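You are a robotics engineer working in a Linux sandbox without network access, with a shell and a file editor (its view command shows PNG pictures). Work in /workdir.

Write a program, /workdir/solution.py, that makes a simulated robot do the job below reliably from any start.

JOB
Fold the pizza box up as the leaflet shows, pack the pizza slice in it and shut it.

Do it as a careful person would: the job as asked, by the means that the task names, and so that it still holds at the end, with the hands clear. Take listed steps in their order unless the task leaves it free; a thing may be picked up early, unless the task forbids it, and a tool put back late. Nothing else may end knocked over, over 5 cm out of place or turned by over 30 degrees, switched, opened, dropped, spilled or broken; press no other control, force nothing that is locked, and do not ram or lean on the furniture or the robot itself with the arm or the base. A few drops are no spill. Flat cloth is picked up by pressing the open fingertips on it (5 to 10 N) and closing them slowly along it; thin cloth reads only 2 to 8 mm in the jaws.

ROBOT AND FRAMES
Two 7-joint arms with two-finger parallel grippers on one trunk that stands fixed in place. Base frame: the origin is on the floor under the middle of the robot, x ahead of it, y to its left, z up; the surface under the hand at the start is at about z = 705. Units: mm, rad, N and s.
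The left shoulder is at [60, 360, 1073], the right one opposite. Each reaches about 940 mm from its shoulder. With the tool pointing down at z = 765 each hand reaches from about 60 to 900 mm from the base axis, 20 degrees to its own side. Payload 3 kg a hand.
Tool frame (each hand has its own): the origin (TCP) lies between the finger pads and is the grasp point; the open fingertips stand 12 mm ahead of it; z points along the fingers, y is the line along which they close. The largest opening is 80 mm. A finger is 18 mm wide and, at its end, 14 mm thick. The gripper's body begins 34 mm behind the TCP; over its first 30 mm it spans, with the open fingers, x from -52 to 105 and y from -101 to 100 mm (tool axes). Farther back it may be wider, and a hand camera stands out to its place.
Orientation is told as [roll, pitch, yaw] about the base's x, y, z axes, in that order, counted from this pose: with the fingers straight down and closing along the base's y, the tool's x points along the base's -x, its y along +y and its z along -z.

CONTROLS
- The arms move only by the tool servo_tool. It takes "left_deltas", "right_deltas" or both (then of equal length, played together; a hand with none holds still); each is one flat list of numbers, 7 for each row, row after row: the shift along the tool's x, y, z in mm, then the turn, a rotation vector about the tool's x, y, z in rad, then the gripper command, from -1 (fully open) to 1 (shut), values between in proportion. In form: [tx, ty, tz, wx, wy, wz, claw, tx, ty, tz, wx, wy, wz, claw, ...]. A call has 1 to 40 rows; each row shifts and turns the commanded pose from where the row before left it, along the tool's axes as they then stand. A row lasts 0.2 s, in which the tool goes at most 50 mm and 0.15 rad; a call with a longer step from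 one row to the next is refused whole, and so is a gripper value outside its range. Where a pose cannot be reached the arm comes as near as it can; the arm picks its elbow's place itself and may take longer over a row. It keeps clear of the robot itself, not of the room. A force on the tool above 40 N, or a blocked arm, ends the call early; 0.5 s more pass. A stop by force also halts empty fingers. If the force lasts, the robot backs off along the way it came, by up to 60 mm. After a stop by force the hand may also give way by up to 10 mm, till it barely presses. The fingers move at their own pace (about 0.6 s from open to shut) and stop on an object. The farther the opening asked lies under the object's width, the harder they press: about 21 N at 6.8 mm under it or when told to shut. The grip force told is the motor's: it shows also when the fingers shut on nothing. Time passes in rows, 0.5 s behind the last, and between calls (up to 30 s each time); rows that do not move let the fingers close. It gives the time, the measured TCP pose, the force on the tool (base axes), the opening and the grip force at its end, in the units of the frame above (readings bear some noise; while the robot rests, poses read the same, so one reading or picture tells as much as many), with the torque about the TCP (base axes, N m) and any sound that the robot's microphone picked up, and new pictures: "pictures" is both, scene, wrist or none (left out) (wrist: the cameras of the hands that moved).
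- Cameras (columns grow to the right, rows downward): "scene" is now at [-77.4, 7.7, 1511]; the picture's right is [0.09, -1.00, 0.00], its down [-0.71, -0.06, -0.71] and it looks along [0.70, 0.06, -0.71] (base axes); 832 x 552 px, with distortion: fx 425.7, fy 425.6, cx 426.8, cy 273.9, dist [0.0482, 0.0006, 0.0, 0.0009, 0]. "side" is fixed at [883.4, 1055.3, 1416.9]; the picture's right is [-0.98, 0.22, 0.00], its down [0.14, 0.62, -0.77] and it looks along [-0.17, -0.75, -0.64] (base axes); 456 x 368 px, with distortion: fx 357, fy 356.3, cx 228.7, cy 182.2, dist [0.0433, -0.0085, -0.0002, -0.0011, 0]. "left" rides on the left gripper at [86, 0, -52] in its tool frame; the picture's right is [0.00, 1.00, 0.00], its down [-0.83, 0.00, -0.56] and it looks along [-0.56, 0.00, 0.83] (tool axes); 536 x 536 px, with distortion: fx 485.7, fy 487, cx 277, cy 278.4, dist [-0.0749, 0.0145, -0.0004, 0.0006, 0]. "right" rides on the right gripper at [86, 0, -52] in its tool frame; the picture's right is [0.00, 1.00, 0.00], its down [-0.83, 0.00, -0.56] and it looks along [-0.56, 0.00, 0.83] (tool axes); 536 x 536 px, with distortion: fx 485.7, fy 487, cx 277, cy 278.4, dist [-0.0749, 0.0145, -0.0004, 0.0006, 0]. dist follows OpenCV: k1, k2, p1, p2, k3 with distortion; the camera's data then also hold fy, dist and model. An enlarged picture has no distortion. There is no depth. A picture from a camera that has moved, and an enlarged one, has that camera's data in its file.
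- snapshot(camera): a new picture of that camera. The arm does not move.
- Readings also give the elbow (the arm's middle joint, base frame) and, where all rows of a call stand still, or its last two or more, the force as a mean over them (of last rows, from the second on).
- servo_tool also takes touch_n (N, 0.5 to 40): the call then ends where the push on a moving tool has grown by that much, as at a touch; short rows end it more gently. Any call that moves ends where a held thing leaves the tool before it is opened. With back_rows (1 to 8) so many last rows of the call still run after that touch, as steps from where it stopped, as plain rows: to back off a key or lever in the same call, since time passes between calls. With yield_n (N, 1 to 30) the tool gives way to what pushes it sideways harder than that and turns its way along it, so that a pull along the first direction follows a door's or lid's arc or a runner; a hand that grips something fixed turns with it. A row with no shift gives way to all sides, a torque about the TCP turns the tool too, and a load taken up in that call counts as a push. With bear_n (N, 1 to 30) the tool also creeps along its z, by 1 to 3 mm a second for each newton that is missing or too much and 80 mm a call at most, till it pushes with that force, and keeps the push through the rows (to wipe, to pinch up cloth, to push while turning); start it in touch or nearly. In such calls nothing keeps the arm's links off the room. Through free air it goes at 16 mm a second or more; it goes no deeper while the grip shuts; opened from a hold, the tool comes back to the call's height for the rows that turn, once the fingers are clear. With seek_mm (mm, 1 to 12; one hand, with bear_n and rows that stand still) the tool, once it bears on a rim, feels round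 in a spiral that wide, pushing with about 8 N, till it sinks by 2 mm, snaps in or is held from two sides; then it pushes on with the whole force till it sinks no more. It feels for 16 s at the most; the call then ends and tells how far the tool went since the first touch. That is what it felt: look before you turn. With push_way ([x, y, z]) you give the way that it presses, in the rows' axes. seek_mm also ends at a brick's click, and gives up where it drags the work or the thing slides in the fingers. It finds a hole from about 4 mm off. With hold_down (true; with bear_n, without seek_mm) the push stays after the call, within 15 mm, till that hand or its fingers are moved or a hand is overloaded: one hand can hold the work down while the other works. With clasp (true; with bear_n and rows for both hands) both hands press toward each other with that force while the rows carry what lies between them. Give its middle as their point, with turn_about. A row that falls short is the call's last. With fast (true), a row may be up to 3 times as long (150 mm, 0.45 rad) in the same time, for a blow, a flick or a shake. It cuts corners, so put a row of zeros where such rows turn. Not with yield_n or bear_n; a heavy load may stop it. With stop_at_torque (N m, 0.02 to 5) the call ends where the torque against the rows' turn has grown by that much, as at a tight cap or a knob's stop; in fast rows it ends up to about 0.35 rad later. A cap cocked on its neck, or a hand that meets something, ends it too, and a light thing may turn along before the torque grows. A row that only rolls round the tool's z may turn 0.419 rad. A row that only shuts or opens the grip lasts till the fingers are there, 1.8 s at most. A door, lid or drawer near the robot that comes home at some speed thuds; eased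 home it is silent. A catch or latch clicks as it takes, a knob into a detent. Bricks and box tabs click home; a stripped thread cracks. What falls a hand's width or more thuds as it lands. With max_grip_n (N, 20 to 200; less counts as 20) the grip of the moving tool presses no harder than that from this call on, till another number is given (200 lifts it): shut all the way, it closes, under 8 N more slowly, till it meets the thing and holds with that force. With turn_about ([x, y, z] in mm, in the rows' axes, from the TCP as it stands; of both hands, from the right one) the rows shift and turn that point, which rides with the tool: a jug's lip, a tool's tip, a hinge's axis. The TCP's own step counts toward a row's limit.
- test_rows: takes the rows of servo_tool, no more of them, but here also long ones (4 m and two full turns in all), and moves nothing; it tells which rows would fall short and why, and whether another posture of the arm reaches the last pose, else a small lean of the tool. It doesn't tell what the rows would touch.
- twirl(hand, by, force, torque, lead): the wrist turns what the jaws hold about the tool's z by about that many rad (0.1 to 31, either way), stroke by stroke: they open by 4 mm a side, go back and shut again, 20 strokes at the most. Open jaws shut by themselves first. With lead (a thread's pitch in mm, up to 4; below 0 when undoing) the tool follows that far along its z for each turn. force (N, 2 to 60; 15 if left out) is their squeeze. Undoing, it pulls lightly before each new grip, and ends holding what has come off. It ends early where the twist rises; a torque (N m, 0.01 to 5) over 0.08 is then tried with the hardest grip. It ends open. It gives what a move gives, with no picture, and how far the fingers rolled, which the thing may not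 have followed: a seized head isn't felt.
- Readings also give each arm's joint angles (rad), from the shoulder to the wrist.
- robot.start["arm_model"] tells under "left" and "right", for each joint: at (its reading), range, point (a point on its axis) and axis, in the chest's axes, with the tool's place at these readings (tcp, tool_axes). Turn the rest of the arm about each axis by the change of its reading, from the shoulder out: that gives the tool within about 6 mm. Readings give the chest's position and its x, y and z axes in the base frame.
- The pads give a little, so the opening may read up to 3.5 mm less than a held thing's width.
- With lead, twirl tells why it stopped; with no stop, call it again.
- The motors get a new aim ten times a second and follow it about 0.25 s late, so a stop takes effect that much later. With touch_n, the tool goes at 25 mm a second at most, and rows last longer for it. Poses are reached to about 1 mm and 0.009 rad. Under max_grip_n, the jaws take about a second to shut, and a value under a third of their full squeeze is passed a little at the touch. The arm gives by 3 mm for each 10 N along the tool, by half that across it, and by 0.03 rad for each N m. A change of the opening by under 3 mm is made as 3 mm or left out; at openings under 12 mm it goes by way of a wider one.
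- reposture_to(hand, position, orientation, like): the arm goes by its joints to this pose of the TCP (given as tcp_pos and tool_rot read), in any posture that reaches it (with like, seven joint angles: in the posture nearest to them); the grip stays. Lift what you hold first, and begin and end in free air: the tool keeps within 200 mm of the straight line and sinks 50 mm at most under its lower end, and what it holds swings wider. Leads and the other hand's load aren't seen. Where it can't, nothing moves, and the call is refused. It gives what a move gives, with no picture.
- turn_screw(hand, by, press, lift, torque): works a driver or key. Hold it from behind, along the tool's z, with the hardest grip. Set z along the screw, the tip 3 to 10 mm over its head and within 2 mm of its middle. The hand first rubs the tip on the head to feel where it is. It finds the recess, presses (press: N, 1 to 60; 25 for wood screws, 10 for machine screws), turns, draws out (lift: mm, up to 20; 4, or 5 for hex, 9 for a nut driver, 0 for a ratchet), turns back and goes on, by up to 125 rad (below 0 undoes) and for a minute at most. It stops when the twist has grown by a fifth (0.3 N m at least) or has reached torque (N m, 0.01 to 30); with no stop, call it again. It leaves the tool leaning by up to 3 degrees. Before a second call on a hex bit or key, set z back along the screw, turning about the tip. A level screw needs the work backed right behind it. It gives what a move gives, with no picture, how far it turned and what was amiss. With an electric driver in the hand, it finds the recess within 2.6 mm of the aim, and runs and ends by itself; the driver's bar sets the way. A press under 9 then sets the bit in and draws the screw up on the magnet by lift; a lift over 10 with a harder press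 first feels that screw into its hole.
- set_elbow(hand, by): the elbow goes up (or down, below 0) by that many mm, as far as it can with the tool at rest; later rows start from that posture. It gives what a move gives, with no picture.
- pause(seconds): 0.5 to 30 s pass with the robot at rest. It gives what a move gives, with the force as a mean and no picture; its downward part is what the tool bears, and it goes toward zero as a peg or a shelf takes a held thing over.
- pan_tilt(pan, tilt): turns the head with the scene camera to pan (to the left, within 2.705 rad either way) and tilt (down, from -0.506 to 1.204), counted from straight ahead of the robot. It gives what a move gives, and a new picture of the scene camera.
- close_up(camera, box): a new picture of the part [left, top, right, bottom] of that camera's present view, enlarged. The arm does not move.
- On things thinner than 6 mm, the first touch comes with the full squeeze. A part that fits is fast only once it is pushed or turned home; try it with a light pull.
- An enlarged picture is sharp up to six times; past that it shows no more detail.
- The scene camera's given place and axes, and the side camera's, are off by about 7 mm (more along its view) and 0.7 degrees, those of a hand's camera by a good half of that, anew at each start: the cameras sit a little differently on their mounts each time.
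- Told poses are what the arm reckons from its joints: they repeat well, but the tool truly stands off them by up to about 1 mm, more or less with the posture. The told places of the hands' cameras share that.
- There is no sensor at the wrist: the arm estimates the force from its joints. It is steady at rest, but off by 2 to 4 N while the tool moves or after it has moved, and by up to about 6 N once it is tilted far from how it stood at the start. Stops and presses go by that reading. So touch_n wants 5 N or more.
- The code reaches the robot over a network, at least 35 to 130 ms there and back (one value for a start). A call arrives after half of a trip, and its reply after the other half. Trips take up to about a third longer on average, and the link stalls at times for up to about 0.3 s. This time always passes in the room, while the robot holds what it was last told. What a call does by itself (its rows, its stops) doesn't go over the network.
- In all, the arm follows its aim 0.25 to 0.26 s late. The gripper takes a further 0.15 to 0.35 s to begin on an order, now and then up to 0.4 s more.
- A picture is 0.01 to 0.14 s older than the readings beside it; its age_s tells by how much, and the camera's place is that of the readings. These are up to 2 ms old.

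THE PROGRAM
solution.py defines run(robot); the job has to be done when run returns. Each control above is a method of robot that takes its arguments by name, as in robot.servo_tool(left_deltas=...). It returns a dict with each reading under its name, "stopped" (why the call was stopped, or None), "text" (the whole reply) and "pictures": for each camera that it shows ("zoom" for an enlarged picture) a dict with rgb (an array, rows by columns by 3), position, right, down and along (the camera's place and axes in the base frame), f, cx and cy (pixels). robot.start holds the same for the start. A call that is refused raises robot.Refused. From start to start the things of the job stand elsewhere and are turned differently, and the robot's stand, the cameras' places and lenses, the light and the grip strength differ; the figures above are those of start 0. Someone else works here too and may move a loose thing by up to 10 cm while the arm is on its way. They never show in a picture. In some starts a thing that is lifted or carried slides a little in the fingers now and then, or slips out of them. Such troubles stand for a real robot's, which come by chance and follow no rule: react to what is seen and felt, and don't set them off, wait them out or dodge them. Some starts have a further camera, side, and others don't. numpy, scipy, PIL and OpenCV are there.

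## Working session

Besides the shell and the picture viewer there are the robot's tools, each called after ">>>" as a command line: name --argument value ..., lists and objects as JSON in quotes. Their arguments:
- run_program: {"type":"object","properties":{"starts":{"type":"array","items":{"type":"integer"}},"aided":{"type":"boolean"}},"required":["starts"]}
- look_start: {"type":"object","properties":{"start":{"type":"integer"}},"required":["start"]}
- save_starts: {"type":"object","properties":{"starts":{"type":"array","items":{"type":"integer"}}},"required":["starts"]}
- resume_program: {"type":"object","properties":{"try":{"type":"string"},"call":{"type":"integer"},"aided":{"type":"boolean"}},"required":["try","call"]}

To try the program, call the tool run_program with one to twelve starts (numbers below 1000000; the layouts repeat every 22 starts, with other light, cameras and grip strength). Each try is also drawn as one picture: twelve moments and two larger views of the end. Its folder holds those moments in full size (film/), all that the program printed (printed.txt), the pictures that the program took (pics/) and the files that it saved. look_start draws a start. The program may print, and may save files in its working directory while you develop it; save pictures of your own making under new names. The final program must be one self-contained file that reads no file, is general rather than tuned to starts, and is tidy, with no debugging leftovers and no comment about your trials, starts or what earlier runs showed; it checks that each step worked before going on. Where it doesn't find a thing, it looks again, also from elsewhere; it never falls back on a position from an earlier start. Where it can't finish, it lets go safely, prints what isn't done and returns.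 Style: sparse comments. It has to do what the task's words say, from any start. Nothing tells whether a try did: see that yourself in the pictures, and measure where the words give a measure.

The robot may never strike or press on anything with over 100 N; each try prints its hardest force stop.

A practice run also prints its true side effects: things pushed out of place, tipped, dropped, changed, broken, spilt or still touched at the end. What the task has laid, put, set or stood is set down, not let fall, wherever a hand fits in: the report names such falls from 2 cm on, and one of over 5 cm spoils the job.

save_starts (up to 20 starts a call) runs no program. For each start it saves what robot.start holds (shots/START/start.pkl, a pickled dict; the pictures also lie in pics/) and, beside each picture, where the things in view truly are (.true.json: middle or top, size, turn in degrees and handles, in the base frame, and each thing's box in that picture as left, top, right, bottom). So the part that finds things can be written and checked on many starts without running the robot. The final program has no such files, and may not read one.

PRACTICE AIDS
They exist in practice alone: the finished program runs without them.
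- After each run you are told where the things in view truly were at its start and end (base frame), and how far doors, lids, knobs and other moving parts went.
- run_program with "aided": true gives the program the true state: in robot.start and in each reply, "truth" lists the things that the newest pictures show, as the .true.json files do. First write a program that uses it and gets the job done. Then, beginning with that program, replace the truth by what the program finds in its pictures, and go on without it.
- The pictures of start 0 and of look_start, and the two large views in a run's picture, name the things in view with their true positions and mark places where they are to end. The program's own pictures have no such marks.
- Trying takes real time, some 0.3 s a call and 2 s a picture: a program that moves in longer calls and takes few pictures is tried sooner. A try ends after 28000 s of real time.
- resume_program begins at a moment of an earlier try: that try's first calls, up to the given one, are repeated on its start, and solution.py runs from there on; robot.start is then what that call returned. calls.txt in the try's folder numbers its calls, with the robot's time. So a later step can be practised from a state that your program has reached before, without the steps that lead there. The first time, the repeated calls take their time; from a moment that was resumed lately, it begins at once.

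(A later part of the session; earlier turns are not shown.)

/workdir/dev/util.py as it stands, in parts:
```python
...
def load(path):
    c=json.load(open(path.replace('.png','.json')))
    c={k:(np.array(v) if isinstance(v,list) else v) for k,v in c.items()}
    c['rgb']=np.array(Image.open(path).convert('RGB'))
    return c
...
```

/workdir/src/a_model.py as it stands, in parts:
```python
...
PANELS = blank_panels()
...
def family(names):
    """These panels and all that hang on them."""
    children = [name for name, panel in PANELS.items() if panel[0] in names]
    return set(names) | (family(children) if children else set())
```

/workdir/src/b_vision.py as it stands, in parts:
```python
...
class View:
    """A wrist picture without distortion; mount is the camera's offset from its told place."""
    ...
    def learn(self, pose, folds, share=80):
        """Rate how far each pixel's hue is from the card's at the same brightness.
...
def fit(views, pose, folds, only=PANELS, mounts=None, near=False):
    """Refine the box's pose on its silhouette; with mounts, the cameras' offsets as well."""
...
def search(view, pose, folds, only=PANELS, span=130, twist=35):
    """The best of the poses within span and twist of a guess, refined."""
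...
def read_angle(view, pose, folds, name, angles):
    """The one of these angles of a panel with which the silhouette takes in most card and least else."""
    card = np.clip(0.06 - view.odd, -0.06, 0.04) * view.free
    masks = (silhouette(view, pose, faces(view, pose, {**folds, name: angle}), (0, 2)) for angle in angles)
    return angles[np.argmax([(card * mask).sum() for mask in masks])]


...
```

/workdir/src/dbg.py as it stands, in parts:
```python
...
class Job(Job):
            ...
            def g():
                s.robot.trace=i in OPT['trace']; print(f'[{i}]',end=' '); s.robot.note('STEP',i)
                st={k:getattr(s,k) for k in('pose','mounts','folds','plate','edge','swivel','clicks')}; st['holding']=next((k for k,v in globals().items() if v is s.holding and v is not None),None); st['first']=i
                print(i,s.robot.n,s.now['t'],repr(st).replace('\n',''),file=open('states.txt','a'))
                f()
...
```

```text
truly, at the end (base frame, mm): pizza box middle [617.0, 63.0, 706.0], turned 5.0 degrees; pizza slice middle [617.0, 65.0, 724.0], turned -84.0 degrees; pizza box inside top [617.0, 65.0, 708.0], turned 5.0 degrees; pizza box wall top middle [623.0, -7.0, 766.0], turned to 85.6 degrees (shut 90.0, open 0.0); pizza box front wall middle [623.0, -11.0, 736.0], turned to 89.5 degrees (shut 90.0, open 0.0); pizza box inner wall middle [623.0, -4.0, 737.0], turned to 93.7 degrees (shut 90.0, open 0.0); pizza box lid flap middle [622.0, 1.0, 737.0], turned to 86.2 degrees (shut 90.0, open 0.0); pizza box left front ear middle [576.0, -11.0, 736.0], turned to 89.6 degrees (shut 90.0, open 0.0); pizza box right front ear middle [670.0, -3.0, 736.0], turned to 89.6 degrees (shut 90.0, open 0.0); pizza box back wall middle [611.0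, 138.0, 736.0], turned to 88.0 degrees (shut 90.0, open 0.0); pizza box right back ear middle [658.0, 138.0, 736.0], turned to 89.5 degrees (shut 90.0, open 0.0); pizza box left back ear middle [564.0, 130.0, 736.0], turned to 89.5 degrees (shut 90.0, open 0.0); pizza plate middle [712.0, -224.0, 714.0], turned -79.0 degrees; pizza box lid middle [617.0, 70.0, 763.0], turned to 93.7 degrees (shut 90.0, open 0.0); pizza box right lid wing middle [687.0, 73.0, 741.0], turned to 94.5 degrees (shut 90.0, open 0.0); pizza box left lid wing middle [546.0, 62.0, 741.0], turned to 92.4 degrees (shut 90.0, open 0.0)
truly, parts that move: pizza box left lid wing turns from 90 (shut) to 0 (open) degrees: 0 at the start, 0 to 158.8 on the way, 92.4 at the end; pizza box lid flap turns from 90 (shut) to 0 (open) degrees: 0 at the start, 0 to 116.2 on the way, 86.2 at the end; pizza box lid turns from 90 (shut) to 0 (open) degrees: 0 at the start, -0.7 to 93.7 on the way, 93.7 at the end; pizza box left back ear turns from 90 (shut) to 0 (open) degrees: 0 at the start, -34.2 to 148.4 on the way, 89.5 at the end; pizza box back wall turns from 90 (shut) to 0 (open) degrees: -0 at the start, -4.6 to 90.4 on the way, 88 at the end; pizza box right lid wing turns from 90 (shut) to 0 (open) degrees: 0 at the start, 0 to 159.5 on the way, 94.5 at the end; pizza box right back ear turns from 90 (shut) to 0 (open) degrees: 0 at the start, -28.1 to 147.5 on the way, 89.5 at the end; pizza box left side turns from 90 (shut) to 0 (open) degrees: -0 at the start, -0 to 150 on the way, 89.6 at the end
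[0] edge 491 plate [ 711. -225.] [712.0, -224.0, 714.0] [1]  (-1.4,3.4,0.1 q1.0)  (-0.9,3.0,0.0 q1.0)  (-0.9,3.8,-0.3 q1.0) cal -0.5,0.6,-0.2 at [595. 152.   1.] W(-0.1,-0.5,-0.3) [2] near=34/35 (-0.1,0.3,-0.4 q1.0)  (-0.0,-0.1,-0.4 q0.9) [3] far=34/36 (-0.3,-0.4,-0.5 q0.9)  (-0.4,-0.2,-0.6 q0.9) [4] [5] [6] [7] [8]  (-1.2,0.9,-0.2 q1.0) top=34/35 (-1.5,0.5,-0.5 q1.0)  (-1.0,0.2,-0.5 q0.9) [9] [10]  (0.0,-0.4,-0.3 q0.9) W(0.0,-0.2,-0.3)  (-0.0,-0.2,-0.4 q0.9)  (-0.9,1.5,-0.4 q0.9) W(-1.4,1.0,-0.4) [11] near_wing=34/37 (-1.0,0.9,-0.2 q1.0) near_wing=96/95 (-1.1,0.9,-0.3 q0.9) [12] far_wing=34/36 (-1.7,1.6,-0.7 q0.9) far_wing=96/95 (-1.1,1.0,-0.5 q0.9) [13] flap=34/36 (-3.6,1.3,-1.0 q1.0) flap=69/68 (-2.3,2.1,-0.4 q1.0) [14] W(-0.2,-0.6,-0.3) back=17/17 (-1.6,-0.4,-0.4 q0.9) back=34/34 (-1.6,-0.2,-0.3 q0.9) [15]  (-1.7,0.4,-0.1 q1.0) W(-0.7,0.3,-0.4)  (-1.5,0.4,-0.1 q0.9) [16] W(-0.1,0.4,0.3) lid=88/94 (-0.2,1.5,-0.2 q0.7) The box is folded, packed and shut.

start 173: the program ran to its end; ended at 832 s after 361 calls; force stops 0; side effects: none; picture: runs/063_start173/film.png
truly, at the start (base frame, mm): pizza box middle [677.0, 107.0, 706.0], turned 20.0 degrees; pizza slice middle [624.0, -216.0, 726.0], turned -103.0 degrees; pizza box inside top [676.0, 109.0, 708.0], turned 20.0 degrees; pizza box left lid wing middle [517.0, 268.0, 706.0], turned to 0.0 degrees (shut 90.0, open 0.0); pizza box left back ear middle [543.0, 165.0, 706.0], turned to 0.0 degrees (shut 90.0, open 0.0); pizza box lid middle [607.0, 297.0, 706.0], turned to 0.0 degrees (shut 90.0, open 0.0); pizza box back wall middle [641.0, 205.0, 706.0], turned to -0.0 degrees (shut 90.0, open 0.0); pizza box left side middle [577.0, 71.0, 706.0], turned to -0.0 degrees (shut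 90.0, open 0.0); pizza box lid flap middle [575.0, 385.0, 706.0], turned to 0.0 degrees (shut 90.0, open 0.0); pizza box right lid wing middle [694.0, 333.0, 706.0], turned to 0.0 degrees (shut 90.0, open 0.0); pizza plate middle [629.0, -217.0, 714.0], turned -103.0 degrees; pizza box right back ear middle [742.0, 238.0, 706.0], turned to 0.0 degrees (shut 90.0, open 0.0); pizza box left front ear middle [612.0, -23.0, 706.0], turned to -0.0 degrees (shut 90.0, open 0.0); pizza box right side middle [776.0, 144.0, 706.0], turned to -0.0 degrees (shut 90.0, open 0.0); coffee mill crank middle [790.0, -587.0, 903.0], turned to 0.0 degrees (shut 0.0, open 360.0); pizza box front wall middle [712.0, 10.0, 706.0], turned to -0.0 degrees (shut 90.0, open 0.0)
truly, at the end (base frame, mm): pizza box middle [587.0, 74.0, 706.0], turned 5.0 degrees; pizza slice middle [588.0, 76.0, 724.0], turned -84.0 degrees; pizza box inside top [587.0, 75.0, 708.0], turned 5.0 degrees; pizza box wall top middle [594.0, 3.0, 765.0], turned to 91.9 degrees (shut 90.0, open 0.0); pizza box front wall middle [594.0, -1.0, 736.0], turned to 89.5 degrees (shut 90.0, open 0.0); pizza box inner wall middle [594.0, 7.0, 736.0], turned to 87.4 degrees (shut 90.0, open 0.0); pizza box left front ear middle [547.0, -1.0, 736.0], turned to 89.6 degrees (shut 90.0, open 0.0); pizza box right front ear middle [641.0, 7.0, 736.0], turned to 89.6 degrees (shut 90.0, open 0.0); pizza box lid flap middle [593.0, 11.0, 736.0], turned to 85.9 degrees (shut 90.0, open 0.0); pizza box back wall middle [581.0, 148.0, 736.0], turned to 88.2 degrees (shut 90.0, open 0.0); pizza plate middle [629.0, -217.0, 714.0], turned -103.0 degrees; pizza box left back ear middle [534.0, 140.0, 736.0], turned to 89.5 degrees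 (shut 90.0, open 0.0); pizza box right back ear middle [628.0, 148.0, 736.0], turned to 89.5 degrees (shut 90.0, open 0.0); pizza box lid middle [587.0, 80.0, 763.0], turned to 94.0 degrees (shut 90.0, open 0.0); pizza box right lid wing middle [657.0, 84.0, 741.0], turned to 94.2 degrees (shut 90.0, open 0.0); pizza box left lid wing middle [516.0, 71.0, 741.0], turned to 90.6 degrees (shut 90.0, open 0.0)
truly, parts that move: pizza box left lid wing turns from 90 (shut) to 0 (open) degrees: 0 at the start, 0 to 157.7 on the way, 90.6 at the end; pizza box left back ear turns from 90 (shut) to 0 (open) degrees: 0 at the start, -29.3 to 148.2 on the way, 89.5 at the end; pizza box lid turns from 90 (shut) to 0 (open) degrees: 0 at the start, -0.7 to 94 on the way, 94 at the end; pizza box back wall turns from 90 (shut) to 0 (open) degrees: -0 at the start, -4.4 to 90.4 on the way, 88.2 at the end; pizza box left side turns from 90 (shut) to 0 (open) degrees: -0 at the start, -0 to 148.8 on the way, 89.6 at the end; pizza box lid flap turns from 90 (shut) to 0 (open) degrees: 0 at the start, 0 to 118.1 on the way, 85.9 at the end; pizza box right lid wing turns from 90 (shut) to 0 (open) degrees: 0 at the start, 0 to 159 on the way, 94.2 at the end; pizza box right back ear turns from 90 (shut) to 0 (open) degrees: 0 at the start, -31.2 to 147.2 on the way, 89.5 at the end
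[0] edge 431 plate [ 625. -219.] [629.0, -217.0, 714.0] [1]  (-2.9,5.1,-0.1 q0.9)  (-4.2,5.6,-0.2 q0.9) cal 0.1,-0.2,-0.0 at [554. 171.   0.] W(0.0,-0.3,0.0) [2] near=34/35 (-0.5,0.1,0.1 q1.0)  (-0.5,-0.3,-0.2 q0.9) [3] far=34/34 (0.3,0.3,-0.5 q0.9)  (-0.7,0.3,-0.2 q0.9) [4] [5] [6] [7] [8]  (-1.0,0.2,0.0 q1.0) top=34/32 (-1.3,-0.9,0.1 q1.0)  (-1.4,-0.9,-0.2 q0.9) [9] [10]  (0.2,-0.2,0.0 q1.0) W(0.3,-0.0,0.0)  (-0.0,-0.2,-0.1 q0.9)  (-0.4,1.4,-0.2 q1.0) W(-0.2,1.1,-0.2) [11] near_wing=34/36 (-0.3,1.4,-0.1 q1.0) near_wing=94/94 (-0.3,1.0,-0.2 q1.0) [12] far_wing=34/36 (-0.6,1.9,-0.1 q1.0) far_wing=96/95 (-0.5,1.8,-0.1 q0.9) [13] flap=34/39 (-3.3,-0.2,-0.8 q1.0) flap=69/68 (-1.4,1.0,-0.2 q1.0) [14] W(-0.2,0.2,-0.1) back=17/18 (-0.9,0.9,-0.1 q0.9) back=36/34 (-0.8,0.7,0.1 q0.9) [15]  (-1.0,-0.6,0.1 q1.0) W(-0.6,-0.2,-0.8)  (-1.3,-0.4,0.1 q1.0) [16] W(-0.1,1.3,0.2) lid=88/94 (-0.0,1.7,0.1 q0.5) The box is folded, packed and shut.

start 175: the program ran to its end; ended at 831 s after 357 calls; force stops 0; side effects: none; picture: runs/063_start175/film.png
truly, at the start (base frame, mm): pizza box middle [705.0, 131.0, 706.0], turned 3.0 degrees; pizza slice middle [718.0, -177.0, 726.0], turned -95.0 degrees; pizza box inside top [705.0, 133.0, 708.0], turned 3.0 degrees; pizza plate middle [722.0, -178.0, 714.0], turned -95.0 degrees; pizza box left back ear middle [593.0, 226.0, 706.0], turned to 0.0 degrees (shut 90.0, open 0.0); pizza box left lid wing middle [599.0, 332.0, 706.0], turned to 0.0 degrees (shut 90.0, open 0.0); pizza box left side middle [599.0, 126.0, 706.0], turned to -0.0 degrees (shut 90.0, open 0.0); pizza box inner wall middle [714.0, -37.0, 706.0], turned to -0.0 degrees (shut 90.0, open 0.0); pizza box back wall middle [699.0,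 235.0, 706.0], turned to -0.0 degrees (shut 90.0, open 0.0); pizza box lid middle [694.0, 333.0, 706.0], turned to 0.0 degrees (shut 90.0, open 0.0); pizza box wall top middle [712.0, -5.0, 706.0], turned to -0.0 degrees (shut 90.0, open 0.0); coffee mill crank middle [840.0, -537.0, 903.0], turned to 0.0 degrees (shut 0.0, open 360.0); pizza box left front ear middle [604.0, 26.0, 706.0], turned to -0.0 degrees (shut 90.0, open 0.0); coffee mill drawer middle [818.0, -470.0, 737.0], slid to 0.0 (shut 0.0, open 75.0); coffee mill middle [840.0, -470.0, 788.0], turned -90.0 degrees; pizza box lid flap middle [688.0, 427.0, 706.0], turned to 0.0 degrees (shut 90.0, open 0.0)
truly, at the end (base frame, mm): pizza box inside top [612.0, 71.0, 708.0], turned 6.0 degrees; pizza box wall top middle [619.0, -2.0, 766.0], turned to 86.5 degrees (shut 90.0, open 0.0); pizza box front wall middle [620.0, -5.0, 736.0], turned to 89.5 degrees (shut 90.0, open 0.0); pizza box lid flap middle [619.0, 7.0, 739.0], turned to 87.2 degrees (shut 90.0, open 0.0); pizza box inner wall middle [619.0, 2.0, 737.0], turned to 92.8 degrees (shut 90.0, open 0.0); pizza box back wall middle [604.0, 144.0, 736.0], turned to 87.9 degrees (shut 90.0, open 0.0); pizza plate middle [723.0, -178.0, 714.0], turned -95.0 degrees; pizza box lid middle [611.0, 76.0, 765.0], turned to 92.7 degrees (shut 90.0, open 0.0); pizza box right lid wing middle [681.0, 80.0, 743.0], turned to 95.3 degrees (shut 90.0, open 0.0); pizza box left lid wing middle [540.0, 66.0, 742.0], turned to 90.5 degrees (shut 90.0, open 0.0); pizza box right side middle [689.0, 77.0, 736.0], turned to 89.4 degrees (shut 90.0, open 0.0); pizza box left side middle [536.0, 61.0, 736.0], turned to 89.4 degrees (shut 90.0, open 0.0)
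truly, parts that move: pizza box left back ear turns from 90 (shut) to 0 (open) degrees: 0 at the start, -27.8 to 147.9 on the way, 89.5 at the end; pizza box left lid wing turns from 90 (shut) to 0 (open) degrees: 0 at the start, 0 to 158.2 on the way, 90.5 at the end; pizza box left side turns from 90 (shut) to 0 (open) degrees: -0 at the start, -0.2 to 148.4 on the way, 89.4 at the end; pizza box inner wall turns from 90 (shut) to 0 (open) degrees: -0 at the start, -0 to 125.2 on the way, 92.8 at the end; pizza box back wall turns from 90 (shut) to 0 (open) degrees: -0 at the start, -1.3 to 90.4 on the way, 87.9 at the end; pizza box lid turns from 90 (shut) to 0 (open) degrees: 0 at the start, -0.7 to 92.7 on the way, 92.7 at the end; pizza box wall top turns from 90 (shut) to 0 (open) degrees: -0 at the start, -0.2 to 89.3 on the way, 86.5 at the end; coffee mill crank turns from 0 (shut) to 360 (open) degrees: 0 at the start, 0 to 0 on the way, 0 at the end
[0] edge 482 plate [ 719. -180.] [722.0, -178.0, 714.0] [1]  (0.3,2.3,-0.0 q1.0)  (0.0,2.3,-0.1 q1.0) cal 0.3,0.4,0.4 at [587. 158.   1.] W(0.3,-0.2,0.4) [2] near=34/35 (-0.7,0.3,0.6 q1.0)  (-0.2,0.2,0.4 q0.9) [3] far=34/35 (0.6,-0.1,0.0 q0.9)  (-0.1,0.0,0.3 q0.9) [4] [5] [6] [7] [8]  (-1.1,-0.2,0.5 q1.0) top=34/35 (-1.5,-0.4,0.3 q1.0)  (-1.3,0.5,0.1 q0.9) [9] [10]  (0.5,-0.0,0.5 q1.0) W(0.8,0.2,0.6)  (0.1,0.1,0.4 q1.0)  (1.3,1.9,0.4 q1.0) W(1.1,1.8,0.3) [11] near_wing=34/36 (1.0,1.8,0.5 q1.0) near_wing=94/94 (1.1,1.6,0.3 q1.0) [12] far_wing=34/36 (1.4,1.9,0.3 q1.0) far_wing=96/96 (1.1,1.8,0.4 q0.9) [13] flap=34/37 (-1.3,1.1,0.1 q1.0) flap=69/68 (-0.8,1.9,0.2 q1.0) [14] W(0.2,0.6,0.6) back=17/17 (-1.1,0.8,0.3 q0.9) back=36/34 (-1.1,1.3,0.5 q0.9) [15]  (-0.9,-1.3,0.5 q1.0) W(0.1,-0.2,0.5)  (-0.6,-1.4,0.3 q1.0) [16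] W(0.1,0.6,0.6) lid=92/93 (0.9,2.6,0.5 q1.0) The box is folded, packed and shut.
```

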